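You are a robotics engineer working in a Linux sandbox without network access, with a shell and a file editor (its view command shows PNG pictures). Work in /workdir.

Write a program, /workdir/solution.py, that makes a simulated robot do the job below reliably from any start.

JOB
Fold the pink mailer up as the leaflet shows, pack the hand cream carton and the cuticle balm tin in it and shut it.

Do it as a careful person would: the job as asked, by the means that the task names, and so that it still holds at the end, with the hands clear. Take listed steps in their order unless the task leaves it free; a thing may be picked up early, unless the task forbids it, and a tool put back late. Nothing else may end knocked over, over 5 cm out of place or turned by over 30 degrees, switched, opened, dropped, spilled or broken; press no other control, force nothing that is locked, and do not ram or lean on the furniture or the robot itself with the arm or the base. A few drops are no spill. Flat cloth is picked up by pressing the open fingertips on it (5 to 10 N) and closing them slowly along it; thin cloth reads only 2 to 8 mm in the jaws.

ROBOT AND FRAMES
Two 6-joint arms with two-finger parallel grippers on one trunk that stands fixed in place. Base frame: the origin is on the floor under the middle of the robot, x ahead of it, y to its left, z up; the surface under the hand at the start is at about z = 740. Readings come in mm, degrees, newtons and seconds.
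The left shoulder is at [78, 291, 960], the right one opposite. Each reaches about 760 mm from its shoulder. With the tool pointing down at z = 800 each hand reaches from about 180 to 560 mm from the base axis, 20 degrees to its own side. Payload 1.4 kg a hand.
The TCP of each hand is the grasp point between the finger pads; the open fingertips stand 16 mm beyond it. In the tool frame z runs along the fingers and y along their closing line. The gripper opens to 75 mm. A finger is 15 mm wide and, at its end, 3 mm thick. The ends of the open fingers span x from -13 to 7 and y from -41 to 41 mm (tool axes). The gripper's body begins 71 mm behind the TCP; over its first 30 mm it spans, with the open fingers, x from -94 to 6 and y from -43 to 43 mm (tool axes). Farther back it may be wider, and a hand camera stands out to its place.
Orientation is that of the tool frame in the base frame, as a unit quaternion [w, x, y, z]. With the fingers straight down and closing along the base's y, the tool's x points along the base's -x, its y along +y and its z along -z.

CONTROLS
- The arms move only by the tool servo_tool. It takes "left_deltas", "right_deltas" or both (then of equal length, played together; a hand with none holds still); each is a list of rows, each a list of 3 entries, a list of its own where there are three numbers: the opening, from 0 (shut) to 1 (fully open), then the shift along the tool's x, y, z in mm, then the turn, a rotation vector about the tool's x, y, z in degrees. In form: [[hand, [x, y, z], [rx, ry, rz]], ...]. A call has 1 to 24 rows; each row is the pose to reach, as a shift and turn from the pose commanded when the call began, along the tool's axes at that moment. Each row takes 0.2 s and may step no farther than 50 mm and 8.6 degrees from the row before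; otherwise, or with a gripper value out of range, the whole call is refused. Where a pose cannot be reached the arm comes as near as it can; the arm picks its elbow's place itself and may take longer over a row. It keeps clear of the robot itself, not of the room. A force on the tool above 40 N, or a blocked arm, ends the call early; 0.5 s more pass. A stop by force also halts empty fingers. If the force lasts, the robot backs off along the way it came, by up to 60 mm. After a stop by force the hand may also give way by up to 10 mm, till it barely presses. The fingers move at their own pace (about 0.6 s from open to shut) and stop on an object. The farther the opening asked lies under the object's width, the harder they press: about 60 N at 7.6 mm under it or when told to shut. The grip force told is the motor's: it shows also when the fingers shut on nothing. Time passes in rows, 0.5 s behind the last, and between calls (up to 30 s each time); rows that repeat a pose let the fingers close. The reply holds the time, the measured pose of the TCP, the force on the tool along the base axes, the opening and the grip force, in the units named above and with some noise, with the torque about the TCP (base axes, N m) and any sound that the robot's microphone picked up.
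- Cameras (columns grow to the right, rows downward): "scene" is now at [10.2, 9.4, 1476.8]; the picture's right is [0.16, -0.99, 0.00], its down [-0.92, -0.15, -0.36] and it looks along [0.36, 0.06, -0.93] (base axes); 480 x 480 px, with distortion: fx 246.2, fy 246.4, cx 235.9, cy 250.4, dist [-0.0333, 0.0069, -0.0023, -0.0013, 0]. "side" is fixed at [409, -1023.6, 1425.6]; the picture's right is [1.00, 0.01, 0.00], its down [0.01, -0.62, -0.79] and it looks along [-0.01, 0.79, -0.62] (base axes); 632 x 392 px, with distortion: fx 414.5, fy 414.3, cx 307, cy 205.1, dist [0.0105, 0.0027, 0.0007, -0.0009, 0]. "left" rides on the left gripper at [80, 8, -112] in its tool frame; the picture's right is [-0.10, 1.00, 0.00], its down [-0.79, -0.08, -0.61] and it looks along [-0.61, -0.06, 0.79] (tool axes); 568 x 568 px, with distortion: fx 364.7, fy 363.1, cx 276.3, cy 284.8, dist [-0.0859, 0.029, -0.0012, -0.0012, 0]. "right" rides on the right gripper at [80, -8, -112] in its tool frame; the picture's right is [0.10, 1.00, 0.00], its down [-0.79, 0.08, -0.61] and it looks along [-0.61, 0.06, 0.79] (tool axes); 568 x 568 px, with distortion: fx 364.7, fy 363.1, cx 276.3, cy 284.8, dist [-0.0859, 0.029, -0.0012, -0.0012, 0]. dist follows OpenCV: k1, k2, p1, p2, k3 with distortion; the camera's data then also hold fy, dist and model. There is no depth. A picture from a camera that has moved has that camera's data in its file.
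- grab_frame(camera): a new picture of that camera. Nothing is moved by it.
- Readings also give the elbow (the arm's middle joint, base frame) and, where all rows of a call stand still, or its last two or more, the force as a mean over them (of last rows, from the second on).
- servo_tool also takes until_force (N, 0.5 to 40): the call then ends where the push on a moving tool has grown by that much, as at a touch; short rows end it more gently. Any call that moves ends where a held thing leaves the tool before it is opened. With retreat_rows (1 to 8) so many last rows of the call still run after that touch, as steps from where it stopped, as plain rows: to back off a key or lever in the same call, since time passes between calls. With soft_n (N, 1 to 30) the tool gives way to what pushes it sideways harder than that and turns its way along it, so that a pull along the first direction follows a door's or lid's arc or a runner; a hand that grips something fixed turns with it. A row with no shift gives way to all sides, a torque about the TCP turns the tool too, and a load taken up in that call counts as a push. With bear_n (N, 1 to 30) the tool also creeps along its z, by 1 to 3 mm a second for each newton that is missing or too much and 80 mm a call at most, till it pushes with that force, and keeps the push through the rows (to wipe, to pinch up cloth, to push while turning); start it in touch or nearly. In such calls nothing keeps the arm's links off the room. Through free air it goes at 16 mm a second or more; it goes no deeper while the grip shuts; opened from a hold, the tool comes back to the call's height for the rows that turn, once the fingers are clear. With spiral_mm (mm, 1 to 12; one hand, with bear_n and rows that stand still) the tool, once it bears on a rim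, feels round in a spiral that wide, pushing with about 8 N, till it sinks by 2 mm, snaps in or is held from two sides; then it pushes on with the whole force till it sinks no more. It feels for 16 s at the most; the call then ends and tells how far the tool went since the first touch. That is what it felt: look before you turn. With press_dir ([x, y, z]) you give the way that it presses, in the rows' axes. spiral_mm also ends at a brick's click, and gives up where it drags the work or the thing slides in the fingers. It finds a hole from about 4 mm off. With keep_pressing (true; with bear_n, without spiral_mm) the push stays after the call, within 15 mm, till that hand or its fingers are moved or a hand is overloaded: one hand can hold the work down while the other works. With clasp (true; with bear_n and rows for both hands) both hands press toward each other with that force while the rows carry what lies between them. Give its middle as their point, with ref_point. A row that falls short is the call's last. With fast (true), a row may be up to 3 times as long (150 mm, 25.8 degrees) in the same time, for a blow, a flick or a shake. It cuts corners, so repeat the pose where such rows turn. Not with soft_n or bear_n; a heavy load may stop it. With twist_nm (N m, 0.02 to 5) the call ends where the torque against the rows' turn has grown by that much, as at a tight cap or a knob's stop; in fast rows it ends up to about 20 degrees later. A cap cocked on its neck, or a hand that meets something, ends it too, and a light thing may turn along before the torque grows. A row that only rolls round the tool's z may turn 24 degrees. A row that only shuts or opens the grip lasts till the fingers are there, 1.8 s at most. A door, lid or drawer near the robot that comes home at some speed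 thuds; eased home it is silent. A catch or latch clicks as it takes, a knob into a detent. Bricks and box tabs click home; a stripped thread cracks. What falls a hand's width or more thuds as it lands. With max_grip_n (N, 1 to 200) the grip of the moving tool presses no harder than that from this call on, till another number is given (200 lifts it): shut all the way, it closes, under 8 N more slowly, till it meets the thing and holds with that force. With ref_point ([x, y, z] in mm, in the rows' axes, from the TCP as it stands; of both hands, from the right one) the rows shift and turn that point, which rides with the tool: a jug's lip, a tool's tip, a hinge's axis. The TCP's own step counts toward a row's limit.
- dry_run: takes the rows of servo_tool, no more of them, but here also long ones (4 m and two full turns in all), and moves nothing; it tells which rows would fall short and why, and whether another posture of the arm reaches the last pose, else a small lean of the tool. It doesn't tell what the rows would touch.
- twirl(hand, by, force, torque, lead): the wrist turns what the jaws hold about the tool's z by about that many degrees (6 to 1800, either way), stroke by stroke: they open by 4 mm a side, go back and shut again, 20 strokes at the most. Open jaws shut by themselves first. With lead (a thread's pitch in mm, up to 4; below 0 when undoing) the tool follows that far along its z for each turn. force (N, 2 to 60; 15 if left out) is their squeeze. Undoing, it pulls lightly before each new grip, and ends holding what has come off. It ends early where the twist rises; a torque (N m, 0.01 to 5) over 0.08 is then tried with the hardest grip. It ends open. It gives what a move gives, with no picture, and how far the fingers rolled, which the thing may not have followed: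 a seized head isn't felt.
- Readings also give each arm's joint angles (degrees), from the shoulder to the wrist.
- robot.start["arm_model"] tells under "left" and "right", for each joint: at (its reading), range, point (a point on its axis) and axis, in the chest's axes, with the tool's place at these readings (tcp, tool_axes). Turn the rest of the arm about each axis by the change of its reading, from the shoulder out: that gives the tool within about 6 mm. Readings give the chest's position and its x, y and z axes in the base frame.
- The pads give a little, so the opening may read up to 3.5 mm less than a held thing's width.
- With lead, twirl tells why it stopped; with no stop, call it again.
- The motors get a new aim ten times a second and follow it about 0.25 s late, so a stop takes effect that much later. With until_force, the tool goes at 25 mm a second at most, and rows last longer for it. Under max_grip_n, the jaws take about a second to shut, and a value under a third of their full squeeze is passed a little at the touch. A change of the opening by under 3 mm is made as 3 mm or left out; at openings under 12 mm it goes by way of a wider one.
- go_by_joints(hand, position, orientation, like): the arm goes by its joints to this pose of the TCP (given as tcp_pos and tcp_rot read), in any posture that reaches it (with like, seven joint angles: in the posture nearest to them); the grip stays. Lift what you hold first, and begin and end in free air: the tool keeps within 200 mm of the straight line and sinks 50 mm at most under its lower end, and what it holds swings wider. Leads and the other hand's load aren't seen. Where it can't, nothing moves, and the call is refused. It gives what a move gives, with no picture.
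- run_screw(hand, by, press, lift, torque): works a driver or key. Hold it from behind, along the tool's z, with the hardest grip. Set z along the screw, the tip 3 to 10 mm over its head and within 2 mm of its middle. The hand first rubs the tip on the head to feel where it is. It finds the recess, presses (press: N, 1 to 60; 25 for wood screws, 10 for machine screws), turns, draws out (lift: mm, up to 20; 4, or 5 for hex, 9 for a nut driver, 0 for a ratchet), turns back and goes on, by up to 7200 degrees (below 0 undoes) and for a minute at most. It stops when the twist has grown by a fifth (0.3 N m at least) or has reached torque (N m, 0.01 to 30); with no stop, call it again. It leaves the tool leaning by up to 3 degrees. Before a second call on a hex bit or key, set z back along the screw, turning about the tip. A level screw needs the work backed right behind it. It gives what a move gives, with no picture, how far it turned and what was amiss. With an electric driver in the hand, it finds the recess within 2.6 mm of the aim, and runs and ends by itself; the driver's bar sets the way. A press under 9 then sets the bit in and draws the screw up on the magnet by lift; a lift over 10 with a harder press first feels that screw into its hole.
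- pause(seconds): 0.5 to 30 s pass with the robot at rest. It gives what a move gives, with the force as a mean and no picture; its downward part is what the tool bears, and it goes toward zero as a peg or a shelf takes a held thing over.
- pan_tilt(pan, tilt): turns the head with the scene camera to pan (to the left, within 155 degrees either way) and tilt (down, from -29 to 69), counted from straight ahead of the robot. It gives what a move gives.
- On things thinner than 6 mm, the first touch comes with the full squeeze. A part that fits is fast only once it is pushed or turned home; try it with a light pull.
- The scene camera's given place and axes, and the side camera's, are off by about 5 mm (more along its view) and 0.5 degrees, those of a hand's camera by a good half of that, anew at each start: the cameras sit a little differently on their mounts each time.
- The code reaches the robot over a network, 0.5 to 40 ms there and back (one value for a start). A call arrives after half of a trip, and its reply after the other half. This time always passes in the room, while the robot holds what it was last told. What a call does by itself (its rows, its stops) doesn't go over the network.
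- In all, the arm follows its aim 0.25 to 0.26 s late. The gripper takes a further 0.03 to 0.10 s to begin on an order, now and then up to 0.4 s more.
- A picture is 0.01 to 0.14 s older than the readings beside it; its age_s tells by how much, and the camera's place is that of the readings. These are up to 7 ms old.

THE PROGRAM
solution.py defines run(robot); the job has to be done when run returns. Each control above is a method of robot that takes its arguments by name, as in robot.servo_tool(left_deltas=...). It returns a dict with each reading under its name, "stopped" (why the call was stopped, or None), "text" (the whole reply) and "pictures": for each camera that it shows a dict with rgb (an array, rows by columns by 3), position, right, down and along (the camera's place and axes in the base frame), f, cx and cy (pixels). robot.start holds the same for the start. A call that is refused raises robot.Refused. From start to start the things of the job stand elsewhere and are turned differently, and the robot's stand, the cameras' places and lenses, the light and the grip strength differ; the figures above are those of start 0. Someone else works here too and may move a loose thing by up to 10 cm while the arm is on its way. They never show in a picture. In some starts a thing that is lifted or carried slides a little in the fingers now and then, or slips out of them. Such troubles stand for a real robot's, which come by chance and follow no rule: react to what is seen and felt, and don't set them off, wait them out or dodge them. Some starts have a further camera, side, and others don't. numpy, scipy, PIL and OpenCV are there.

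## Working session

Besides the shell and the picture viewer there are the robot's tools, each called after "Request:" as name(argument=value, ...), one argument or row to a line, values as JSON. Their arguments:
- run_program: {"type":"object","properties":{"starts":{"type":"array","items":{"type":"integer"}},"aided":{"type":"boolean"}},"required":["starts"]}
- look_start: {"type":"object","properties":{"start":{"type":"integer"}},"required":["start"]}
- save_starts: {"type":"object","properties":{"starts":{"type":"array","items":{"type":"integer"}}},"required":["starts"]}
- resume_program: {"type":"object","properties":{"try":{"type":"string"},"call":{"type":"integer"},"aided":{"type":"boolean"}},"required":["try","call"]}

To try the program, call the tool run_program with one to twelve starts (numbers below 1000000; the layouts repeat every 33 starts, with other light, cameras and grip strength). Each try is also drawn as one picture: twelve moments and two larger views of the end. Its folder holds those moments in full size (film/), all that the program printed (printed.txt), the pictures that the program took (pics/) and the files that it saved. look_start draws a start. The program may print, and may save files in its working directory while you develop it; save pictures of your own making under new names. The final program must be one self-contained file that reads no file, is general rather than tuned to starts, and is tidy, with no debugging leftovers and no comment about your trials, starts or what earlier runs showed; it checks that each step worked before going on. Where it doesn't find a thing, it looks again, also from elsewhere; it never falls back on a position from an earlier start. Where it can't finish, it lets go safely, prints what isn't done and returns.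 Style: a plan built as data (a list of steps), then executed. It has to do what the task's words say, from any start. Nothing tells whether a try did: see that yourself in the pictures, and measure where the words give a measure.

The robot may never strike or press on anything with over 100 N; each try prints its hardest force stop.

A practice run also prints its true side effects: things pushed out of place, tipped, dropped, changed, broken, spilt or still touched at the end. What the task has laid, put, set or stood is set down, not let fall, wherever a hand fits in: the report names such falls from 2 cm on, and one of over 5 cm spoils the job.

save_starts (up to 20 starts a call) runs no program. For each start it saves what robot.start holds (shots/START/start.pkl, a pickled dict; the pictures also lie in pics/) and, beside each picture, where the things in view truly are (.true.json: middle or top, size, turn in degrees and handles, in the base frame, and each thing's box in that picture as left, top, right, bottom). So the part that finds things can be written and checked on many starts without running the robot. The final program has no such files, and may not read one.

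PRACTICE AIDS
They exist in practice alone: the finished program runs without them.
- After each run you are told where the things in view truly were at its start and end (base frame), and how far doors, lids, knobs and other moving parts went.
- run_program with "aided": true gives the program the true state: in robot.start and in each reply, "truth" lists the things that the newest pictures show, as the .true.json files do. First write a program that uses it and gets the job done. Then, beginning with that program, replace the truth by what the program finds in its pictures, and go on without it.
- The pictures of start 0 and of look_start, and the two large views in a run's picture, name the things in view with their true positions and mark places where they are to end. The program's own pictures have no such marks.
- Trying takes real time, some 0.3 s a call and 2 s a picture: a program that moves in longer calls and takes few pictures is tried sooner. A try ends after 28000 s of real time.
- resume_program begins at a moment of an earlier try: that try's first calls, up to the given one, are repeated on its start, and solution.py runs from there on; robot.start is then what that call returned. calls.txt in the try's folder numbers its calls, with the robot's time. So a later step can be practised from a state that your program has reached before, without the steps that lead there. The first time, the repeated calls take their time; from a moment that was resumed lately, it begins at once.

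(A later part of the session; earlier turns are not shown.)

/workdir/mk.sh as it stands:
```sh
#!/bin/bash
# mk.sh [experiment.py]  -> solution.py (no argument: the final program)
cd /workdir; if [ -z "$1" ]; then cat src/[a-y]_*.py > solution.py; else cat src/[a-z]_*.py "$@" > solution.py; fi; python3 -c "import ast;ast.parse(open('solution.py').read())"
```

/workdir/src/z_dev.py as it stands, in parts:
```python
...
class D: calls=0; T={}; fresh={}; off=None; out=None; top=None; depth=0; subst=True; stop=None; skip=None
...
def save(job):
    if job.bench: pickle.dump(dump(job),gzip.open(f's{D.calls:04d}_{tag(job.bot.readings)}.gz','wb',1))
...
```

Request:
run_program(
  starts=[27,0,4,29,7,1],
  aided=true,
)

```text
start 27: the program ran to its end; ended at 1226 s after 683 calls; force stops 2, the hardest at 40 N; side effects: none; picture: runs/081_start27/film.png
truly, at the start (base frame, mm): pink mailer middle [511.0, -17.0, 741.0], turned 42.0 degrees; hand cream carton middle [706.0, 242.0, 750.0], turned -108.0 degrees; pink mailer inside top [509.0, -14.0, 743.0], turned 42.0 degrees; cuticle balm tin middle [648.0, -320.0, 749.0], turned -41.0 degrees; pink mailer tuck flap middle [341.0, 176.0, 741.0], turned to -0.0 degrees (shut 90.0, open 0.0); pink mailer right lid wing middle [474.0, 184.0, 741.0], turned to 0.0 degrees (shut 90.0, open 0.0); pink mailer left inner wall middle [366.0, -146.0, 741.0], turned to 0.0 degrees (shut 90.0, open 0.0); pink mailer lid middle [396.0, 114.0, 741.0], turned to -0.0 degrees (shut 90.0, open 0.0)
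truly, at the end (base frame, mm): pink mailer middle [439.0, 12.0, 741.0], turned -88.0 degrees; hand cream carton middle [436.0, 47.0, 753.0], turned -179.0 degrees; pink mailer inside top [443.0, 12.0, 743.0], turned -88.0 degrees; cuticle balm tin middle [441.0, -14.0, 752.0], turned -36.0 degrees
truly, parts that move: pink mailer tuck flap turns from 90 (shut) to 0 (open) degrees: -0 at the start, -0 to 113.2 on the way, 88.1 at the end; pink mailer right lid wing turns from 90 (shut) to 0 (open) degrees: 0 at the start, 0 to 163.5 on the way, 97.1 at the end; pink mailer left inner wall turns from 90 (shut) to 0 (open) degrees: 0 at the start, 0 to 130.9 on the way, 90.5 at the end; pink mailer lid turns from 90 (shut) to 0 (open) degrees: -0 at the start, -5.5 to 91.5 on the way, 91.5 at the end; pink mailer right back ear turns from 90 (shut) to 0 (open) degrees: 0 at the start, -11.8 to 150.1 on the way, 89.5 at the end; pink mailer back wall turns from 90 (shut) to 0 (open) degrees: -0 at the start, -0.1 to 141.8 on the way, 90.9 at the end; pink mailer left lid wing turns from 90 (shut) to 0 (open) degrees: 0 at the start, 0 to 160.9 on the way, 95.5 at the end; pink mailer right outer wall turns from 90 (shut) to 0 (open) degrees: -0 at the start, -0.1 to 90.5 on the way, 89.6 at the end
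pack the hand cream carton: stopped in row 3 (left hand): the force on the tool passed its limit at 40 N (the readings are from after the stop); the commanded pose is now the measured one
pack the cuticle balm tin: stopped in row 3 (right hand): the force on the tool passed its limit at 40 N (the readings are from after the stop); the commanded pose is now the measured one

start 0: the program ran to its end; ended at 1251 s after 694 calls; force stops 1, the hardest at 40 N; side effects: none; picture: runs/081_start0/film.png
truly, at the start (base frame, mm): pink mailer middle [294.0, 53.0, 741.0], turned -39.0 degrees; hand cream carton middle [205.0, 356.0, 750.0], turned -161.0 degrees; pink mailer inside top [297.0, 56.0, 743.0], turned -39.0 degrees; cuticle balm tin middle [430.0, -261.0, 749.0], turned 11.0 degrees; pink mailer right front ear middle [330.0, -86.0, 741.0], turned to -0.0 degrees (shut 90.0, open 0.0); pink mailer right outer wall middle [392.0, -25.0, 741.0], turned to -0.0 degrees (shut 90.0, open 0.0); pink mailer right wall top middle [419.0, -46.0, 741.0], turned to 0.0 degrees (shut 90.0, open 0.0); pink mailer front wall middle [239.0, -15.0, 741.0], turned to 0.0 degrees (shut 90.0, open 0.0); pink mailer right inner wall middle [446.0, -68.0, 741.0], turned to 0.0 degrees (shut 90.0, open 0.0); pink mailer left back ear middle [259.0, 193.0, 741.0], turned to 0.0 degrees (shut 90.0, open 0.0); pink mailer back wall middle [349.0, 122.0, 741.0], turned to -0.0 degrees (shut 90.0, open 0.0); pink mailer left outer wall middle [197.0, 131.0, 741.0], turned to -0.0 degrees (shut 90.0, open 0.0); pink mailer left lid wing middle [321.0, 256.0, 741.0], turned to 0.0 degrees (shut 90.0, open 0.0); pink mailer lid middle [403.0, 190.0, 741.0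], turned to -0.0 degrees (shut 90.0, open 0.0); pink mailer left wall top middle [169.0, 153.0, 741.0], turned to -0.0 degrees (shut 90.0, open 0.0); pink mailer right back ear middle [438.0, 49.0, 741.0], turned to 0.0 degrees (shut 90.0, open 0.0)
truly, at the end (base frame, mm): pink mailer middle [421.0, 22.0, 741.0], turned -89.0 degrees; hand cream carton middle [419.0, 56.0, 753.0], turned -179.0 degrees; pink mailer inside top [425.0, 22.0, 743.0], turned -89.0 degrees; cuticle balm tin middle [420.0, -5.0, 752.0], turned 7.0 degrees; leaflet middle [670.0, -493.0, 873.0], turned -97.0 degrees
truly, parts that move: pink mailer right front ear turns from 90 (shut) to 0 (open) degrees: -0 at the start, -8.1 to 152.4 on the way, 89.5 at the end; pink mailer right outer wall turns from 90 (shut) to 0 (open) degrees: -0 at the start, -0.2 to 90.5 on the way, 89.6 at the end; pink mailer right wall top turns from 90 (shut) to 0 (open) degrees: 0 at the start, -3.1 to 95 on the way, 92.8 at the end; pink mailer front wall turns from 90 (shut) to 0 (open) degrees: 0 at the start, -0.1 to 140.3 on the way, 89.4 at the end; pink mailer right inner wall turns from 90 (shut) to 0 (open) degrees: 0 at the start, 0 to 132.8 on the way, 86.5 at the end; pink mailer left back ear turns from 90 (shut) to 0 (open) degrees: 0 at the start, -14 to 143.6 on the way, 89.5 at the end; pink mailer back wall turns from 90 (shut) to 0 (open) degrees: -0 at the start, -0.2 to 142.9 on the way, 90.9 at the end; pink mailer left outer wall turns from 90 (shut) to 0 (open) degrees: -0 at the start, -0.2 to 90.4 on the way, 89.6 at the end
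pack the cuticle balm tin: stopped in row 3 (right hand): the force on the tool passed its limit at 40 N (the readings are from after the stop); the commanded pose is now the measured one

start 4: the program ran to its end; ended at 1362 s after 813 calls; force stops 2, the hardest at 40 N; side effects: none; picture: runs/081_start4/film.png
truly, at the start (base frame, mm): pink mailer middle [282.0, 25.0, 741.0], turned -118.0 degrees; hand cream carton middle [222.0, 319.0, 750.0], turned 94.0 degrees; pink mailer inside top [285.0, 23.0, 743.0], turned -118.0 degrees; cuticle balm tin middle [411.0, -252.0, 749.0], turned 1.0 degrees; pink mailer left inner wall middle [374.0, 196.0, 741.0], turned to 0.0 degrees (shut 90.0, open 0.0); pink mailer left wall top middle [358.0, 166.0, 741.0], turned to 0.0 degrees (shut 90.0, open 0.0); pink mailer left outer wall middle [341.0, 135.0, 741.0], turned to -0.0 degrees (shut 90.0, open 0.0); pink mailer left front ear middle [260.0, 167.0, 741.0], turned to -0.0 degrees (shut 90.0, open 0.0); pink mailer left back ear middle [413.0, 85.0, 741.0], turned to 0.0 degrees (shut 90.0, open 0.0); pink mailer front wall middle [205.0, 67.0, 741.0], turned to 0.0 degrees (shut 90.0, open 0.0); pink mailer left lid wing middle [486.0, 34.0, 741.0], turned to 0.0 degrees (shut 90.0, open 0.0); pink mailer back wall middle [359.0, -17.0, 741.0], turned to -0.0 degrees (shut 90.0, open 0.0); pink mailer lid middle [435.0, -58.0, 741.0], turned to -0.0 degrees (shut 90.0, open 0.0); pink mailer right front ear middle [151.0, -35.0, 741.0], turned to -0.0 degrees (shut 90.0, open 0.0); pink mailer right lid wing middle [385.0, -151.0, 741.0], turned to 0.0 degrees (shut 90.0, open 0.0); pink mailer right inner wall middle [189.0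, -146.0, 741.0], turned to 0.0 degrees (shut 90.0, open 0.0)
truly, at the end (base frame, mm): pink mailer middle [435.0, -7.0, 741.0], turned -86.0 degrees; hand cream carton middle [431.0, 26.0, 753.0], turned -177.0 degrees; pink mailer inside top [439.0, -6.0, 743.0], turned -86.0 degrees; cuticle balm tin middle [431.0, -33.0, 752.0], turned -3.0 degrees
truly, parts that move: pink mailer left inner wall turns from 90 (shut) to 0 (open) degrees: 0 at the start, 0 to 128.7 on the way, 96.2 at the end; pink mailer left wall top turns from 90 (shut) to 0 (open) degrees: 0 at the start, -3 to 84.5 on the way, 83.1 at the end; pink mailer left outer wall turns from 90 (shut) to 0 (open) degrees: -0 at the start, -0.4 to 90.6 on the way, 89.6 at the end; pink mailer left front ear turns from 90 (shut) to 0 (open) degrees: -0 at the start, -6.7 to 149.4 on the way, 89.5 at the end; pink mailer left back ear turns from 90 (shut) to 0 (open) degrees: 0 at the start, -11.2 to 147.6 on the way, 89.5 at the end; pink mailer front wall turns from 90 (shut) to 0 (open) degrees: 0 at the start, 0 to 139.4 on the way, 89.5 at the end; pink mailer left lid wing turns from 90 (shut) to 0 (open) degrees: 0 at the start, 0 to 160.9 on the way, 95.4 at the end; pink mailer back wall turns from 90 (shut) to 0 (open) degrees: -0 at the start, -0.1 to 141.5 on the way, 90.9 at the end
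put the hand cream carton aside: the left hand fell short of its pose
put the hand cream carton aside: the left hand fell short of its pose
put the hand cream carton aside: the grip missed the hand cream carton
put the hand cream carton aside: the left hand fell short of its pose
put the hand cream carton aside: the left hand fell short of its pose
put the hand cream carton aside: the left hand fell short of its pose
put the hand cream carton aside: the left hand fell short of its pose
put the cuticle balm tin aside: stopped in row 3 (right hand): the force on the tool passed its limit at 40 N (the readings are from after the stop); the commanded pose is now the measured one
pack the cuticle balm tin: stopped in row 3 (right hand): the force on the tool passed its limit at 40 N (the readings are from after the stop); the commanded pose is now the measured one

start 29: the program ran to its end; ended at 1194 s after 652 calls; force stops 5, the hardest at 40 N; side effects: none; picture: runs/081_start29/film.png
truly, at the start (base frame, mm): pink mailer middle [429.0, 98.0, 741.0], turned -79.0 degrees; hand cream carton middle [581.0, 365.0, 750.0], turned 95.0 degrees; pink mailer inside top [433.0, 98.0, 743.0], turned -79.0 degrees; cuticle balm tin middle [341.0, -161.0, 749.0], turned -153.0 degrees; pink mailer left front ear middle [322.0, 194.0, 741.0], turned to -0.0 degrees (shut 90.0, open 0.0); pink mailer left wall top middle [398.0, 255.0, 741.0], turned to 0.0 degrees (shut 90.0, open 0.0); pink mailer right front ear middle [366.0, -32.0, 741.0], turned to -0.0 degrees (shut 90.0, open 0.0); pink mailer left inner wall middle [392.0, 288.0, 741.0], turned to 0.0 degrees (shut 90.0, open 0.0); pink mailer left outer wall middle [405.0, 220.0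, 741.0], turned to -0.0 degrees (shut 90.0, open 0.0); pink mailer front wall middle [343.0, 81.0, 741.0], turned to 0.0 degrees (shut 90.0, open 0.0); pink mailer right outer wall middle [453.0, -25.0, 741.0], turned to -0.0 degrees (shut 90.0, open 0.0); pink mailer left back ear middle [492.0, 227.0, 741.0], turned to 0.0 degrees (shut 90.0, open 0.0); pink mailer right wall top middle [460.0, -59.0, 741.0], turned to 0.0 degrees (shut 90.0, open 0.0); pink mailer right inner wall middle [466.0, -93.0, 741.0], turned to 0.0 degrees (shut 90.0, open 0.0); pink mailer back wall middle [515.0, 115.0, 741.0], turned to -0.0 degrees (shut 90.0, open 0.0); pink mailer right back ear middle [536.0, 2.0, 741.0], turned to 0.0 degrees (shut 90.0, open 0.0)
truly, at the end (base frame, mm): pink mailer middle [430.0, -97.0, 741.0], turned -72.0 degrees; hand cream carton middle [360.0, 446.0, 750.0], turned 24.0 degrees; pink mailer inside top [434.0, -96.0, 743.0], turned -72.0 degrees; cuticle balm tin middle [372.0, -392.0, 749.0], turned 164.0 degrees; pink mailer right inner wall middle [478.0, -247.0, 817.0], turned to 22.4 degrees (shut 90.0, open 0.0); pink mailer right wall top middle [473.0, -232.0, 787.0], turned to -0.4 degrees (shut 90.0, open 0.0); pink mailer right front ear middle [424.0, -194.0, 774.0], turned to 88.0 degrees (shut 90.0, open 0.0); pink mailer right outer wall middle [465.0, -208.0, 763.0], turned to 42.9 degrees (shut 90.0, open 0.0); pink mailer right lid wing middle [542.0, -172.0, 857.0], turned to 0.1 degrees (shut 90.0, open 0.0)
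truly, parts that move: pink mailer left front ear turns from 90 (shut) to 0 (open) degrees: -0 at the start, -6.7 to 148.1 on the way, 87.3 at the end; pink mailer left wall top turns from 90 (shut) to 0 (open) degrees: 0 at the start, -3.1 to 75.3 on the way, 33.8 at the end; pink mailer right front ear turns from 90 (shut) to 0 (open) degrees: -0 at the start, -6.7 to 150.6 on the way, 88 at the end; pink mailer left inner wall turns from 90 (shut) to 0 (open) degrees: 0 at the start, 0 to 131.5 on the way, 72.5 at the end; pink mailer left outer wall turns from 90 (shut) to 0 (open) degrees: -0 at the start, -0.2 to 90.7 on the way, 22.9 at the end; pink mailer front wall turns from 90 (shut) to 0 (open) degrees: 0 at the start, 0 to 139.5 on the way, 83.1 at the end; pink mailer right outer wall turns from 90 (shut) to 0 (open) degrees: -0 at the start, -0.2 to 90.4 on the way, 42.9 at the end; pink mailer left back ear turns from 90 (shut) to 0 (open) degrees: 0 at the start, -13.1 to 144.2 on the way, 77.5 at the end
put the hand cream carton aside: stopped in row 3 (left hand): the force on the tool passed its limit at 40 N (the readings are from after the stop); the commanded pose is now the measured one
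lay the blank sideways: stopped in row 6 (right hand): the force on the tool passed its limit at 40 N (the readings are from after the stop); the commanded pose is now the measured one
raise the back wall: stopped in row 1 (right hand): the force on the tool passed its limit at 40 N (the readings are from after the stop); the commanded pose is now the measured one
Stopped: could not roll the left side in. Not done: roll the left side in; roll the right side in; pack the hand cream carton; pack the cuticle balm tin; fold the left wing; fold the right wing; fold the tuck flap; bend the lid forwards; shut the lid.

start 7: the program ran to its end; ended at 1182 s after 648 calls; force stops 0; side effects: none; picture: runs/081_start7/film.png
truly, at the start (base frame, mm): pink mailer middle [459.0, -76.0, 741.0], turned 25.0 degrees; hand cream carton middle [701.0, 196.0, 750.0], turned 177.0 degrees; pink mailer inside top [457.0, -72.0, 743.0], turned 25.0 degrees; cuticle balm tin middle [585.0, -236.0, 749.0], turned -21.0 degrees; pink mailer tuck flap middle [349.0, 156.0, 741.0], turned to -0.0 degrees (shut 90.0, open 0.0); pink mailer left front ear middle [392.0, -204.0, 741.0], turned to -0.0 degrees (shut 90.0, open 0.0); pink mailer right lid wing middle [479.0, 127.0, 741.0], turned to 0.0 degrees (shut 90.0, open 0.0); pink mailer left inner wall middle [284.0, -159.0, 741.0], turned to -0.0 degrees (shut 90.0, open 0.0)
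truly, at the end (base frame, mm): pink mailer middle [444.0, 2.0, 741.0], turned -89.0 degrees; hand cream carton middle [440.0, 35.0, 753.0], turned -179.0 degrees; pink mailer inside top [448.0, 2.0, 743.0], turned -89.0 degrees; cuticle balm tin middle [444.0, -27.0, 752.0], turned -29.0 degrees
truly, parts that move: pink mailer tuck flap turns from 90 (shut) to 0 (open) degrees: -0 at the start, -0 to 108.3 on the way, 88.1 at the end; pink mailer left front ear turns from 90 (shut) to 0 (open) degrees: -0 at the start, -4.9 to 148.1 on the way, 89.5 at the end; pink mailer right lid wing turns from 90 (shut) to 0 (open) degrees: 0 at the start, 0 to 160.1 on the way, 94.9 at the end; pink mailer left inner wall turns from 90 (shut) to 0 (open) degrees: -0 at the start, -0 to 132.2 on the way, 86.9 at the end; pink mailer lid turns from 90 (shut) to 0 (open) degrees: -0 at the start, -5.6 to 91.5 on the way, 91.5 at the end; pink mailer right back ear turns from 90 (shut) to 0 (open) degrees: 0 at the start, -11.9 to 145.2 on the way, 89.5 at the end; pink mailer back wall turns from 90 (shut) to 0 (open) degrees: -0 at the start, -0.1 to 141.9 on the way, 90.9 at the end; pink mailer left lid wing turns from 90 (shut) to 0 (open) degrees: 0 at the start, 0 to 164.2 on the way, 97.5 at the end

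start 1: the program ran to its end; ended at 1242 s after 682 calls; force stops 1, the hardest at 40 N; side effects: none; picture: runs/081_start1/film.png
truly, at the start (base frame, mm): pink mailer middle [389.0, 54.0, 741.0], turned -93.0 degrees; hand cream carton middle [630.0, 233.0, 750.0], turned 1.0 degrees; pink mailer inside top [393.0, 54.0, 743.0], turned -93.0 degrees; cuticle balm tin middle [442.0, -331.0, 749.0], turned 108.0 degrees; pink mailer right inner wall middle [380.0, -140.0, 741.0], turned to 0.0 degrees (shut 90.0, open 0.0); pink mailer right wall top middle [382.0, -106.0, 741.0], turned to 0.0 degrees (shut 90.0, open 0.0); pink mailer right front ear middle [297.0, -57.0, 741.0], turned to -0.0 degrees (shut 90.0, open 0.0); pink mailer right outer wall middle [383.0, -71.0, 741.0], turned to -0.0 degrees (shut 90.0, open 0.0); pink mailer right back ear middle [470.0, -65.0, 741.0], turned to 0.0 degrees (shut 90.0, open 0.0); pink mailer front wall middle [301.0, 58.0, 741.0], turned to 0.0 degrees (shut 90.0, open 0.0); pink mailer back wall middle [477.0, 50.0, 741.0], turned to -0.0 degrees (shut 90.0, open 0.0); pink mailer right lid wing middle [559.0, -59.0, 741.0], turned to 0.0 degrees (shut 90.0, open 0.0); pink mailer left inner wall middle [398.0, 248.0, 741.0], turned to 0.0 degrees (shut 90.0, open 0.0); pink mailer left wall top middle [396.0, 214.0, 741.0], turned to 0.0 degrees (shut 90.0, open 0.0); pink mailer left front ear middle [308.0, 173.0, 741.0], turned to -0.0 degrees (shut 90.0, open 0.0); pink mailer lid middle [563.0, 46.0, 741.0], turned to -0.0 degrees (shut 90.0, open 0.0)
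truly, at the end (base frame, mm): pink mailer middle [431.0, 1.0, 741.0], turned -90.0 degrees; hand cream carton middle [430.0, 33.0, 753.0], turned 2.0 degrees; pink mailer inside top [435.0, 1.0, 743.0], turned -90.0 degrees; cuticle balm tin middle [431.0, -25.0, 752.0], turned 112.0 degrees
truly, parts that move: pink mailer right inner wall turns from 90 (shut) to 0 (open) degrees: 0 at the start, 0 to 137.3 on the way, 86.3 at the end; pink mailer right wall top turns from 90 (shut) to 0 (open) degrees: 0 at the start, -2.9 to 94.5 on the way, 93.1 at the end; pink mailer right front ear turns from 90 (shut) to 0 (open) degrees: -0 at the start, -5.4 to 151.5 on the way, 89.5 at the end; pink mailer right outer wall turns from 90 (shut) to 0 (open) degrees: -0 at the start, -0.2 to 90.5 on the way, 89.6 at the end; pink mailer right back ear turns from 90 (shut) to 0 (open) degrees: 0 at the start, -12.2 to 145.6 on the way, 89.5 at the end; pink mailer front wall turns from 90 (shut) to 0 (open) degrees: 0 at the start, 0 to 138.6 on the way, 89.4 at the end; pink mailer back wall turns from 90 (shut) to 0 (open) degrees: -0 at the start, -0.1 to 142 on the way, 90.9 at the end; pink mailer right lid wing turns from 90 (shut) to 0 (open) degrees: 0 at the start, 0 to 162.6 on the way, 96.5 at the end
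pack the hand cream carton: stopped in row 3 (left hand): the force on the tool passed its limit at 40 N (the readings are from after the stop); the commanded pose is now the measured one
```

```bash
cd /workdir && ./lg.sh 081_start29 && ./lg.sh 081_start4 STEP 'lift the front'
```

```text
== runs/081_start29

0 find blank calibrate: ton0.74/21 tin0.70/10 65 offset [12.8 -7.8 -0.8] 65 blank [441.8 90.2 280.2] edge 220.0 lead right carton [598 353 96] true [597.7 354.9 94.2] lm tin [351 -164 0] true [350. -167.5 -153.8] [442 90 280]
71 put hand cream carton aside: ton0.95/2 ton0.74/2 [442 90 280]
87 put hand cream carton aside: ton0.96/1 97 !! ['row 3 (left hand): 40 N  [442 90 280]
108 put hand cream carton aside: ton0.95/1 ton0.96/1 [442 90 280]
137 put cuticle balm tin aside: tin0.87/0 tin0.88/3 [442 90 280]
164 lay blank sideways: 168 !! ['row 6 (right hand): 40 N  [396 -7 323]
182 lay blank sideways: [392 -71 361]
193 lift front wall: [392 -68 361] front=16
205 lift front wall: 210 !! ['row 22 (right hand): the held thing left the tool [388 -75 362] front=31
220 lift tuck flap: [388 -75 362] tuck=18
236 lift tuck flap: [388 -73 362] tuck=33
249 raise back wall: 255 !! ['row 1 (right hand): 40 N  [388 -73 362]
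269 raise back wall: [388 -72 362] back=37 tuck=24
285 fold front back wall up: [388 -64 362] front=83 back=83
304 turn box to face robot: [416 -14 285]
315 turn box to face robot: [422 -1 270] back~79
325 lift left side: [422 -3 270] LI=19
341 lift left side: [422 0 270] LI=28
353 lift right side: [422 -1 270] RI=22
366 lift right side: [423 -4 270] RI=30
379 fold left ears in: [422 -4 270] front~75 back~67 LFE=88 LBE=85
401 fold right ears in: [423 -5 270] RFE=89 RBE=85
424 set walls upright: [423 -5 270] front~84 back~83
441 raise left side: [423 -3 269] LO=50 LI=21
464 raise right side: [424 -5 270] RO=50 RI=22
484 roll left side in: 494 !! ['row 8 (left hand): the held thing left the tool [408 -8 273] LT=41(-13) LI=73(+15)
521 roll left side in: 536 !! ['row 12 (left hand): 40 N  540 !! ['row 7 (left hand): the arm was blocked (hand on something outside) [382 -9 284] LT=41(+19) LI=73(-18) RO=44
563 roll left side in: 577 !! ['row 8 (left hand): 40 N  [357 -17 291] LI=73(+6)
601 turn box to face robot: [420 0 269] back~79 LI=73(+6)
611 roll left side in: 626 !! ['row 12 (left hand): the arm was blocked (hand on something outside) [440 -105 287] LO~23 LT=34(-19) LI=72(+20) 651 PRINT Stopped: could not roll the left side in. Not done: roll the left side in; roll the right side in; pack the hand cream c 652 END
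== runs/081_start4

0 find blank calibrate: ton0.73/5 tin0.66/10 66 offset [-4.4 -3.3 -1.4] 66 blank [277.6 21.7 240.6] edge 184.0 lead left carton [225 315 92] true [224.6 317. 92.6] lm tin [401 -254 0] true [400.1 -258.3 -0.4] [278 22 241]
72 put hand cream carton aside: ton0.76/3 76 !! ["left hand out of reach, row 1 (row 1: the arm would meet the robot's body; short by 5.0 mm and 0.0 degrees)"] 77 !! ["left hand out of reach, row 1 (row 1: the arm would meet the robot's body; short by 26.0 mm and 0.0 degrees)"] 78 PRINT put the hand cream carton aside: the left hand fell short of its pose [278 22 241]
87 put hand cream carton aside: ton0.77/3 91 !! ["left hand out of reach, row 2 (row 2: the arm would meet the robot's body; short by 19.0 mm and 0.0 degrees)"] 92 PRINT put the hand cream carton aside: the left hand fell short of its pose [278 22 241]
101 put hand cream carton aside: ton0.77/3 110 !! ["left hand out of reach, row 1 (row 1: the arm would meet the robot's body; short by 5.0 mm and 0.0 degrees)"] 111 PRINT put the hand cream carton aside: the grip missed the hand cream carton [278 22 241]
120 put hand cream carton aside: ton0.78/3 124 !! ["left hand out of reach, row 2 (row 2: the arm would meet the robot's body; short by 24.0 mm and 0.0 degrees)"] 125 PRINT put the hand cream carton aside: the left hand fell short of its pose [278 22 241]
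134 put hand cream carton aside: ton0.77/3 141 !! ["left hand out of reach, row 2 (row 2: the arm would meet the robot's body; short by 10.0 mm and 0.0 degrees)"] 142 PRINT put the hand cream carton aside: the left hand fell short of its pose [278 22 241]
151 put hand cream carton aside: ton0.79/3 158 !! ["left hand out of reach, row 2 (row 2: the arm would meet the robot's body; short by 3.0 mm and 0.0 degrees)"] 159 PRINT put the hand cream carton aside: the left hand fell short of its pose [278 22 241]
168 put hand cream carton aside: ton0.78/3 172 !! ["left hand out of reach, row 1 (row 1: the arm would meet the robot's body; short by 3.0 mm and 0.0 degrees)"] 173 !! ["left hand out of reach, row 1 (row 1: the arm would meet the robot's body; short by 26.0 mm and 0.0 degrees)"] 174 PRINT put the hand cream carton aside: the left hand fell short of its pose [278 22 241]
183 put hand cream carton aside: ton0.78/3 ton0.96/5 [278 22 241]
213 put cuticle balm tin aside: tin0.88/3 224 !! ['row 3 (right hand): 40 N  [278 22 241]
235 put cuticle balm tin aside: tin0.88/3 tin0.87/4 [278 22 241]
262 lay blank sideways: [389 76 181]
```

View /workdir/runs/081_start27/film.png

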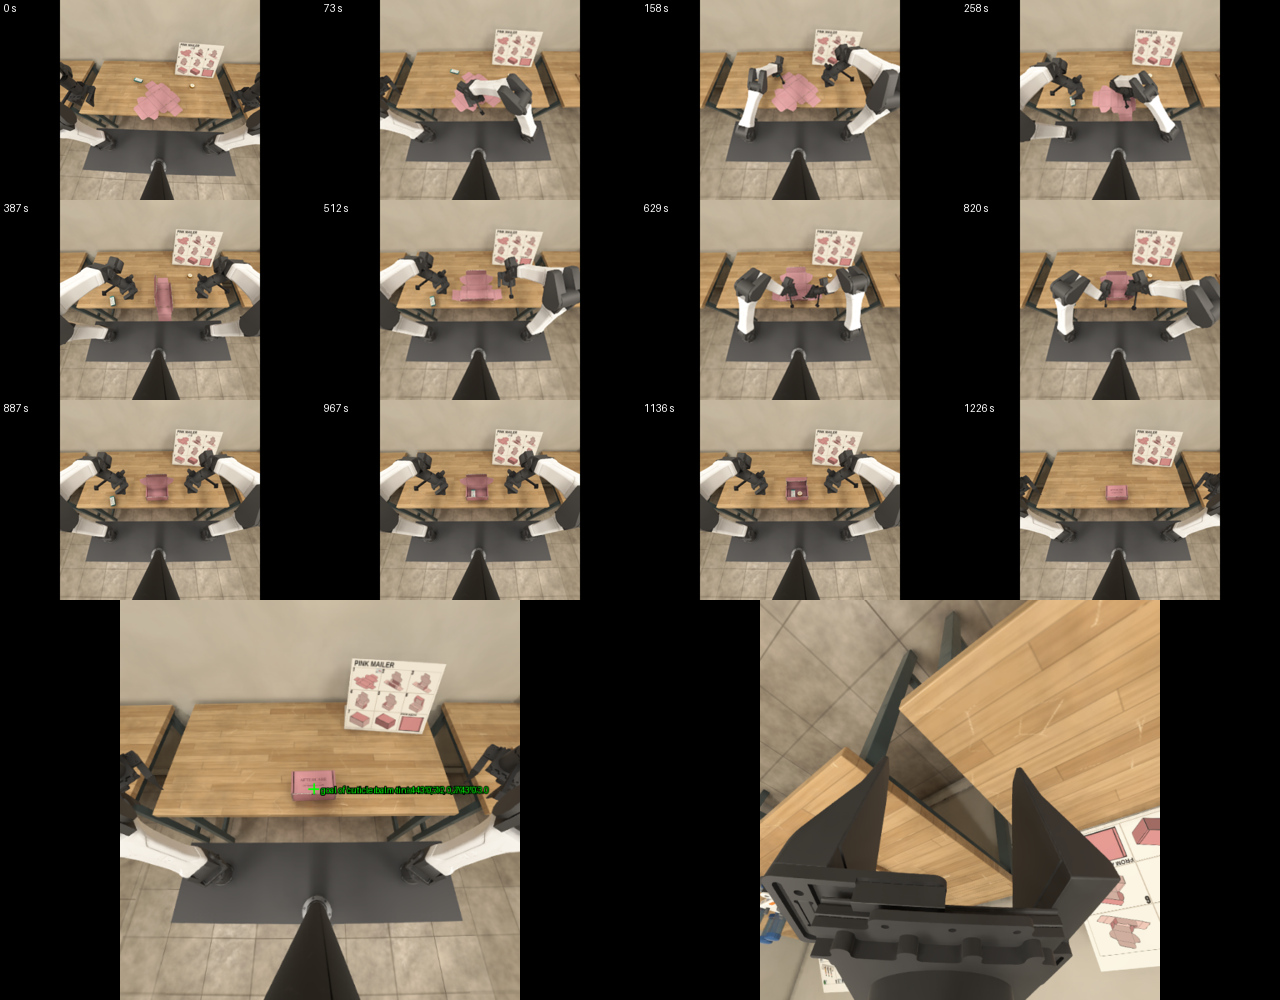

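```bash
cd /workdir && cat src/b_arms.py; grep -n -A12 '^484 STEP' runs/081_start29/log.txt | cut -c1-260; sed -n '485,522p' runs/081_start29/calls.txt | cut -c1-150
```

```text
# =========================================================================================================== arms

HANDS = ('left', 'right')
OTHER = {'left': 'right', 'right': 'left'}
SIDE = {'left': -1, 'right': 1}                     # the sign of u on a hand's side, with the lid away from the robot
JOINTS = [0, 1, 3, 4, 5, 6]                         # of the seven readings, those that move
TIP = np.array([0, 0, 16.0])                        # from the TCP to the fingertips
STIFFNESS = np.array([80, 80, 80, 10, 10, 10.0])    # N m per radian
FRICTION = np.array([.24, .8, .5, .35, .42, .42])   # how far a joint trails its command
TRAIL = FRICTION + [.12, 0, 0, 0, 0, 0]             # the same, with the play of the first joint
BIAS = np.array([0, 0, -.1, 0, 0, 0])
LEVER = 300.0                                       # turns of a camera are counted in mm at this distance

# What calibration finds: joint offsets, sag per N m, play, base shift, base tilt, camera shift, camera turn.
CAL_MEAN = np.r_[np.zeros(6), 0, .04, .06, .27, .27, 0, .12, .05, .05, .22, .15, .05, 0, 0, 0, 0, -.5, 0, np.zeros(6)]
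CAL_SIGMA = np.r_[.8, .6, .6, 1.5, 1.5, 1.5, 1e-3, .03, .05, .15, .15, 1e-3, .07, .05, .05, .15, .15, .15,
                  1.5, 1.5, 1.5, .3, .7, .05, 3.5, 2.5, 4, .3, .3, .3]

# Points round the hand, from the fingertips in the tool's axes: camera, rails and wrist.
HAND_HULL = np.array([[80 + x, y, z - 128] for x in (-20, 20) for y in (-20, 20) for z in (-20, 20)]
                     + [[x, y, z] for x in (-94, 6) for y in (-50, 50) for z in (-80, -110)]
                     + [[x, y, -210] for x in (-84, -4) for y in (-40, 40)] + [[0, 0, 0]], float)
WRIST = np.array([-44, 0, -160.0])


def clear_of_plate(tip, tool, margin=0):
    """Whether the hand keeps off the plate that the arms stand on."""
    hull = tip + HAND_HULL @ tool.T
    return not ((hull[:, 0] < 168 + margin) & (hull[:, 2] < 852 + margin)).any()


def read_pose(readings, hand):
    w, x, y, z = readings[hand + '_tcp_rot']
    return np.array(readings[hand + '_tcp_pos']), Rotation.from_quat([x, y, z, w]).as_matrix()


def read_camera(picture):
    return np.array(picture['position']), nearest_rotation(np.c_[picture['right'], picture['down'], picture['along']])


class Arm:
    """One arm's kinematics: as its motors read them, and as they truly are."""

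    def __init__(self, start, hand):
        model, chest, axes = start['arm_model'][hand], np.array(start['chest position']), np.array(start['chest axes'])
        self.at, self.range = np.array(model['at'])[JOINTS], np.array(model['range'])[JOINTS]
        self.points = np.array(model['point'])[JOINTS] @ axes + chest
        self.axes = np.array([unit(a) for a in np.array(model['axis'])[JOINTS]]) @ axes
        self.tcp, self.tool = model['tcp'] @ axes + chest, nearest_rotation((model['tool_axes'] @ axes).T)
        self.foot = self.points[0] * [1, 1, 0]
        self.cal = CAL_MEAN.copy()

    def chain(self, q):
        """The TCP, the tool's axes, and each joint's point and axis."""
        rot, shift, points, axes = np.eye(3), np.zeros(3), [], []
        for point, axis, angle in zip(self.points, self.axes, q - self.at):
            points.append(rot @ point + shift)
            axes.append(rot @ axis)
            rot = rot @ turn(axis, angle)
            shift = points[-1] - rot @ point
        return rot @ self.tcp + shift, rot @ self.tool, np.array(points), np.array(axes)

    def pose(self, q):
        return self.chain(q)[:2]

    def clip(self, q, margin=.5):
        return np.clip(q, self.range[:, 0] + margin, self.range[:, 1] - margin)

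    def inverse(self, tcp, tool, q, margin=0):
        for _ in range(40):
            p, rot, points, axes = self.chain(q)
            error = np.r_[tcp - p, 150 * to_rotvec(tool @ rot.T)]
            if length(error) < .05:
                break
            jac = np.r_[np.cross(axes, p - points).T, 150 * axes.T]
            step = np.degrees(np.linalg.solve(jac.T @ jac + 30 * np.eye(6), jac.T @ error))
            q = self.clip(q + step * min(1, 25 / np.abs(step).max()), margin)
        return q, length(error)

    def gravity(self, q):
        """The torque of the arm's own weight on each joint."""
        p, rot, points, axes = self.chain(q)
        centres = np.array([points[1:3].mean(0), points[2:4].mean(0), points[4], points[5], p + rot @ [-40, 0, -90]])
        masses, torque = np.array([1.3, 1.0, .45, .4, .7]), np.zeros(6)
        for j in range(1, 6):
            moment = masses[j - 1:] @ (centres[j - 1:] - points[j])
            torque[j] = 9.81e-3 * (moment[0] * axes[j, 1] - moment[1] * axes[j, 0])
        return torque

    def true_chain(self, q, lag=0):
        """As chain, with offsets, sag and play; lag tells on which side of its play the first joint rests."""
        load, cal = self.gravity(q), self.cal
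        play = np.r_[-lag, np.tanh(load[1:] / .1)]
        p, rot, points, axes = self.chain(q + cal[:6] + cal[6:12] * load + cal[12:18] * play)
        tilt, base = from_rotvec(np.radians(cal[21:24])), self.points[0]
        shift = base + cal[18:21] - tilt @ base
        return tilt @ p + shift, tilt @ rot, points @ tilt.T + shift, axes @ tilt.T, load, play

    def solve(self, tip, tool, q=None):
        """The readings at which the fingertips truly have this pose, with the elbow bent and the hand clear of the
        robot; None if there are none."""
        if q is None:
            q = np.array([-bearing(tip - self.foot), 45, 75, 45, 90, 0.0])
        tcp = tip - tool @ TIP
        q, error = self.inverse(tcp, tool, q)
        for _ in range(2):
            (p, rot), (true_p, true_rot) = self.pose(q), self.true_chain(q)[:2]
            q, error = self.inverse(tcp + p - true_p, tool @ true_rot.T @ rot, q, 1.5)
        from_shoulder = np.linalg.norm(tip + HAND_HULL @ tool.T - self.chain(q)[2][1], axis=1).min()
        return q if error < 1 and q[2] > 30 and from_shoulder > 80 and clear_of_plate(tip, tool) else None

    def between(self, first, last, t):
        """A posture on the way from one to another, raised where the joints alone would let the hand dip."""
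        q = first + (last - first) * t
        p, tool = self.pose(q)
        dip = (1 - t) * self.pose(first)[0][2] + t * self.pose(last)[0][2] - p[2]
        return self.inverse(p + dip * UP, tool, q, 1.5)[0] if dip > 1 else q

    def give(self, q, push):
        """How far the soft joints give way under a force and torque at the fingertips."""
        p, rot, points, axes = self.chain(q)
        return np.degrees(np.c_[np.cross(axes, p + rot @ TIP - points) / 1000, axes] @ push / STIFFNESS)

    def camera(self, q, lag, mount):
        """The true place of the hand's camera, and how it changes with the calibration."""
        p, rot, points, axes, load, play = self.true_chain(q, lag)
        at = p + rot @ (mount[0] + self.cal[24:27])
        look = rot @ from_rotvec(np.radians(self.cal[27:30])) @ mount[1]
        degree, zero = np.pi / 180, np.zeros((3, 3))
        joints = np.r_[np.cross(axes, at - points).T, LEVER * axes.T] * degree
        tilt = np.r_[-skew(at - self.points[0]), LEVER * np.eye(3)] * degree
        return (at, look), np.c_[joints, joints * load, joints * play, np.r_[np.eye(3), zero], tilt,
                                 np.r_[rot, zero], np.r_[zero, LEVER * degree * rot]]

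    def reach(self, p):
        return length((p - self.foot)[:2])

    def outward(self, p):
        return unit((p - self.foot) * [1, 1, 0])

    def radial(self, p, lean=None):
        """The tool at p with its camera towards the arm's foot and its tip leaning outwards."""
        lean = max(-10, (self.reach(p) - 375) / 5) if lean is None else lean
        return tool_axes(self.outward(p) * sin(lean) - UP * cos(lean), -self.outward(p))

    def eased(self, p, tool):
        """The tool, leaned outwards as far as the wrist and the elbow need at p."""
        possible = []
        for lean in range(0, 70, 3):
            leaned = turn(np.cross(self.outward(p), UP), lean) @ tool
            q = self.solve(p, leaned)
            if q is not None and q[3] < 82 and q[2] > 38:
                return leaned
            possible += [leaned] * (q is not None)
        return possible[0] if possible else tool

87:484 STEP roll the left side in t=860
88-486   refine right [ 1.4 -0.4  0.1] err [ 0.9 -0.2 -0.4]
89-494   !! ['stopped in row 8 (left hand): the held thing left the tool; the commanded pose is now the measured one']
90-521   look 1.8s  [408.3  -8.4 273.2] err[-0.6 -0.2  0.5] front~83 back~81 tuck~25 LFE=88 LBE=85 LO=52 LT=41(-13) LI=73(+15) RFE=89 RBE=85 RO=47 RI=22
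91-521 STEP roll the left side in t=937
92-523   refine right [ 0.9  0.4 -0.2] err [0.3 0.2 0.2]
93-536   !! ['stopped in row 12 (left hand): the force on the tool passed its limit at 40 N (the readings are from after the stop); the commanded pose is now the measured one']
94-540   !! ['stopped in row 7 (left hand): the arm was blocked (hand on something outside); the commanded pose is now the measured one']
95-563   look 1.8s  [382.3  -9.  284.2] err[-0.4 -0.4 -0.4] front~83 back~82 tuck=24 LFE=88 LBE=85 LO=52 LT=41(+19) LI=73(-18) RFE=88 RBE~84 RO=44 RI=22
96-563 STEP roll the left side in t=1017
97-565   refine right [ 0.9  0.2 -0. ] err [ 0.5 -0.2 -0.4]
98-577   !! ['stopped in row 8 (left hand): the force on the tool passed its limit at 40 N (the readings are from after the stop); the commanded pose is now the measured one']
99-601   look 1.9s  [357.2 -16.6 291.2] err[ 0.3 -0.2  0.2] front~83 back~82 tuck=24 LFE=88 LBE=85 LO=52 LT=41(-4) LI=73(+6) RFE=88 RBE~85 RO=43 RI=22
485 865.1 s servo_tool
486 865.1 s grab_frame
487 867.2 s servo_tool
488 868.0 s servo_tool
489 870.1 s servo_tool
490 874.5 s servo_tool
491 875.2 s servo_tool
492 879.6 s servo_tool
493 882.2 s servo_tool
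494 884.7 s servo_tool
495 885.4 s go_by_joints
496 886.2 s go_by_joints
497 887.5 s servo_tool
498 888.6 s servo_tool
499 891.6 s servo_tool
500 893.8 s servo_tool
501 895.7 s servo_tool
502 897.7 s servo_tool
503 899.7 s servo_tool
504 901.6 s servo_tool
505 903.6 s servo_tool
506 905.6 s servo_tool
507 907.5 s servo_tool
508 910.2 s servo_tool
509 912.2 s servo_tool
510 914.3 s servo_tool
511 916.3 s servo_tool
512 918.5 s servo_tool
513 920.4 s servo_tool
514 931.0 s servo_tool
515 932.3 s servo_tool
516 935.5 s servo_tool
517 935.5 s grab_frame
518 935.5 s grab_frame
519 935.6 s grab_frame
520 936.4 s go_by_joints
521 937.1 s go_by_joints
522 942.1 s servo_tool
```

```bash
cd /workdir && cat > e2.py <<'E'
D.subst=False; D.traced={'roll the left':2}; D.cams=('scene','right')
_att3=attempt
def attempt(job,step): _att3(job,step); save(job); raise Halt
E
./mk.sh e2.py; cat tr.sh trl.sh mont.py
```

```text
#!/bin/bash
# tr.sh RUN sed-expr : traces
grep '>\|!!\|STEP\|look' runs/$1_start*/log.txt | sed -E "s/ +/ /g; s/\[ /[/g; s/\(the readings.*//; ${2:-}" | cut -c1-200
./tr.sh $1 's/(LFE|LBE|LO|LT|LI|RFE|RBE|RO|RT|RI|front|back)[=~][0-9]+(\([-+0-9]+\))? ?//g; s/ r\[[^]]*\] d\[[^]]*\] w[78]$//'
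import sys,glob
from PIL import Image,ImageDraw
# mont.py dir pattern cols scale x0 y0 x1 y1 [first last]
d,pat,cols,sc=sys.argv[1],sys.argv[2],int(sys.argv[3]),float(sys.argv[4]); box=tuple(map(int,sys.argv[5:9])) if len(sys.argv)>8 and sys.argv[7]!='0' else None
fs=[f for f in sorted(glob.glob(f'runs/{d}/pics/*{pat}.png')) if '/000_' not in f]
if len(sys.argv)>9: fs=[fs[int(i)] for i in sys.argv[9].split(',')] if ',' in sys.argv[9] else eval('fs['+sys.argv[9]+']')
ims=[Image.open(f).crop(box) if box else Image.open(f) for f in fs]; ims=[i.resize((int(i.width*sc),int(i.height*sc)),Image.LANCZOS) for i in ims]
w=max(i.width for i in ims);h=max(i.height for i in ims); W=Image.new('RGB',(w*cols,h*((len(ims)+cols-1)//cols)))
for k,(i,f) in enumerate(zip(ims,fs)): ImageDraw.Draw(i).text((3,3),f.split('/')[-1][:-4],fill=(0,255,255)); W.paste(i,(k%cols*w,k//cols*h))
W.save('v.png'); print(W.size,len(fs))
```

Request:
resume_program(
  try="runs/081_start29",
  call=484,
  aided=true,
)

```text
start 29: the program ran to its end; ended at 982 s after 335 calls; force stops 3, the hardest at 40 N; side effects: none; picture: runs/082_start29/film.png
truly, at the start (base frame, mm): pink mailer middle [429.0, 98.0, 741.0], turned -79.0 degrees; hand cream carton middle [581.0, 365.0, 750.0], turned 95.0 degrees; pink mailer inside top [433.0, 98.0, 743.0], turned -79.0 degrees; cuticle balm tin middle [341.0, -161.0, 749.0], turned -153.0 degrees; pink mailer left front ear middle [322.0, 194.0, 741.0], turned to -0.0 degrees (shut 90.0, open 0.0); pink mailer left wall top middle [398.0, 255.0, 741.0], turned to 0.0 degrees (shut 90.0, open 0.0); pink mailer right front ear middle [366.0, -32.0, 741.0], turned to -0.0 degrees (shut 90.0, open 0.0); pink mailer left inner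 wall middle [392.0, 288.0, 741.0], turned to 0.0 degrees (shut 90.0, open 0.0); pink mailer left outer wall middle [405.0, 220.0, 741.0], turned to -0.0 degrees (shut 90.0, open 0.0); pink mailer front wall middle [343.0, 81.0, 741.0], turned to 0.0 degrees (shut 90.0, open 0.0); pink mailer right outer wall middle [453.0, -25.0, 741.0], turned to -0.0 degrees (shut 90.0, open 0.0); pink mailer left back ear middle [492.0, 227.0, 741.0], turned to 0.0 degrees (shut 90.0, open 0.0); pink mailer right wall top middle [460.0, -59.0, 741.0], turned to 0.0 degrees (shut 90.0, open 0.0); pink mailer right inner wall middle [466.0, -93.0, 741.0], turned to 0.0 degrees (shut 90.0, open 0.0); pink mailer back wall middle [515.0, 115.0, 741.0], turned to -0.0 degrees (shut 90.0, open 0.0); pink mailer right back ear middle [536.0, 2.0, 741.0], turned to 0.0 degrees (shut 90.0, open 0.0)
truly, at the end (base frame, mm): pink mailer middle [415.0, 1.0, 741.0], turned -91.0 degrees; hand cream carton middle [360.0, 446.0, 750.0], turned 24.0 degrees; pink mailer inside top [419.0, 1.0, 743.0], turned -91.0 degrees; cuticle balm tin middle [372.0, -392.0, 749.0], turned 164.0 degrees; pink mailer right inner wall middle [411.0, -152.0, 821.0], turned to 22.3 degrees (shut 90.0, open 0.0); pink mailer right wall top middle [411.0, -138.0, 790.0], turned to -0.4 degrees (shut 90.0, open 0.0); pink mailer left lid wing middle [480.0, 104.0, 860.0], turned to 0.4 degrees (shut 90.0, open 0.0); pink mailer right lid wing middle [474.0, -106.0, 860.0], turned to 0.1 degrees (shut 90.0, open 0.0); pink mailer left wall top middle [417.0, 91.0, 805.0], turned to 86.8 degrees (shut 90.0, open 0.0); pink mailer left front ear middle [384.0, 92.0, 773.0], turned to 89.5 degrees (shut 90.0, open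 0.0); pink mailer left outer wall middle [417.0, 94.0, 773.0], turned to 89.5 degrees (shut 90.0, open 0.0); pink mailer right outer wall middle [412.0, -114.0, 765.0], turned to 46.8 degrees (shut 90.0, open 0.0); pink mailer left inner wall middle [417.0, 87.0, 774.0], turned to 92.6 degrees (shut 90.0, open 0.0); pink mailer right front ear middle [380.0, -89.0, 773.0], turned to 89.0 degrees (shut 90.0, open 0.0); pink mailer left back ear middle [450.0, 90.0, 773.0], turned to 89.5 degrees (shut 90.0, open 0.0); pink mailer right back ear middle [445.0, -92.0, 773.0], turned to 84.7 degrees (shut 90.0, open 0.0)
truly, parts that move: pink mailer left front ear turns from 90 (shut) to 0 (open) degrees: -0 at the start, -6.7 to 148.1 on the way, 89.5 at the end; pink mailer left wall top turns from 90 (shut) to 0 (open) degrees: 0 at the start, -3.1 to 87.9 on the way, 86.8 at the end; pink mailer right front ear turns from 90 (shut) to 0 (open) degrees: -0 at the start, -6.7 to 150.6 on the way, 89 at the end; pink mailer left inner wall turns from 90 (shut) to 0 (open) degrees: 0 at the start, 0 to 134.7 on the way, 92.6 at the end; pink mailer left outer wall turns from 90 (shut) to 0 (open) degrees: -0 at the start, -0.2 to 90.4 on the way, 89.5 at the end; pink mailer front wall turns from 90 (shut) to 0 (open) degrees: 0 at the start, 0 to 139.5 on the way, 87.9 at the end; pink mailer right outer wall turns from 90 (shut) to 0 (open) degrees: -0 at the start, -0.2 to 90.4 on the way, 46.8 at the end; pink mailer left back ear turns from 90 (shut) to 0 (open) degrees: 0 at the start, -13.1 to 144.2 on the way, 89.5 at the end
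```

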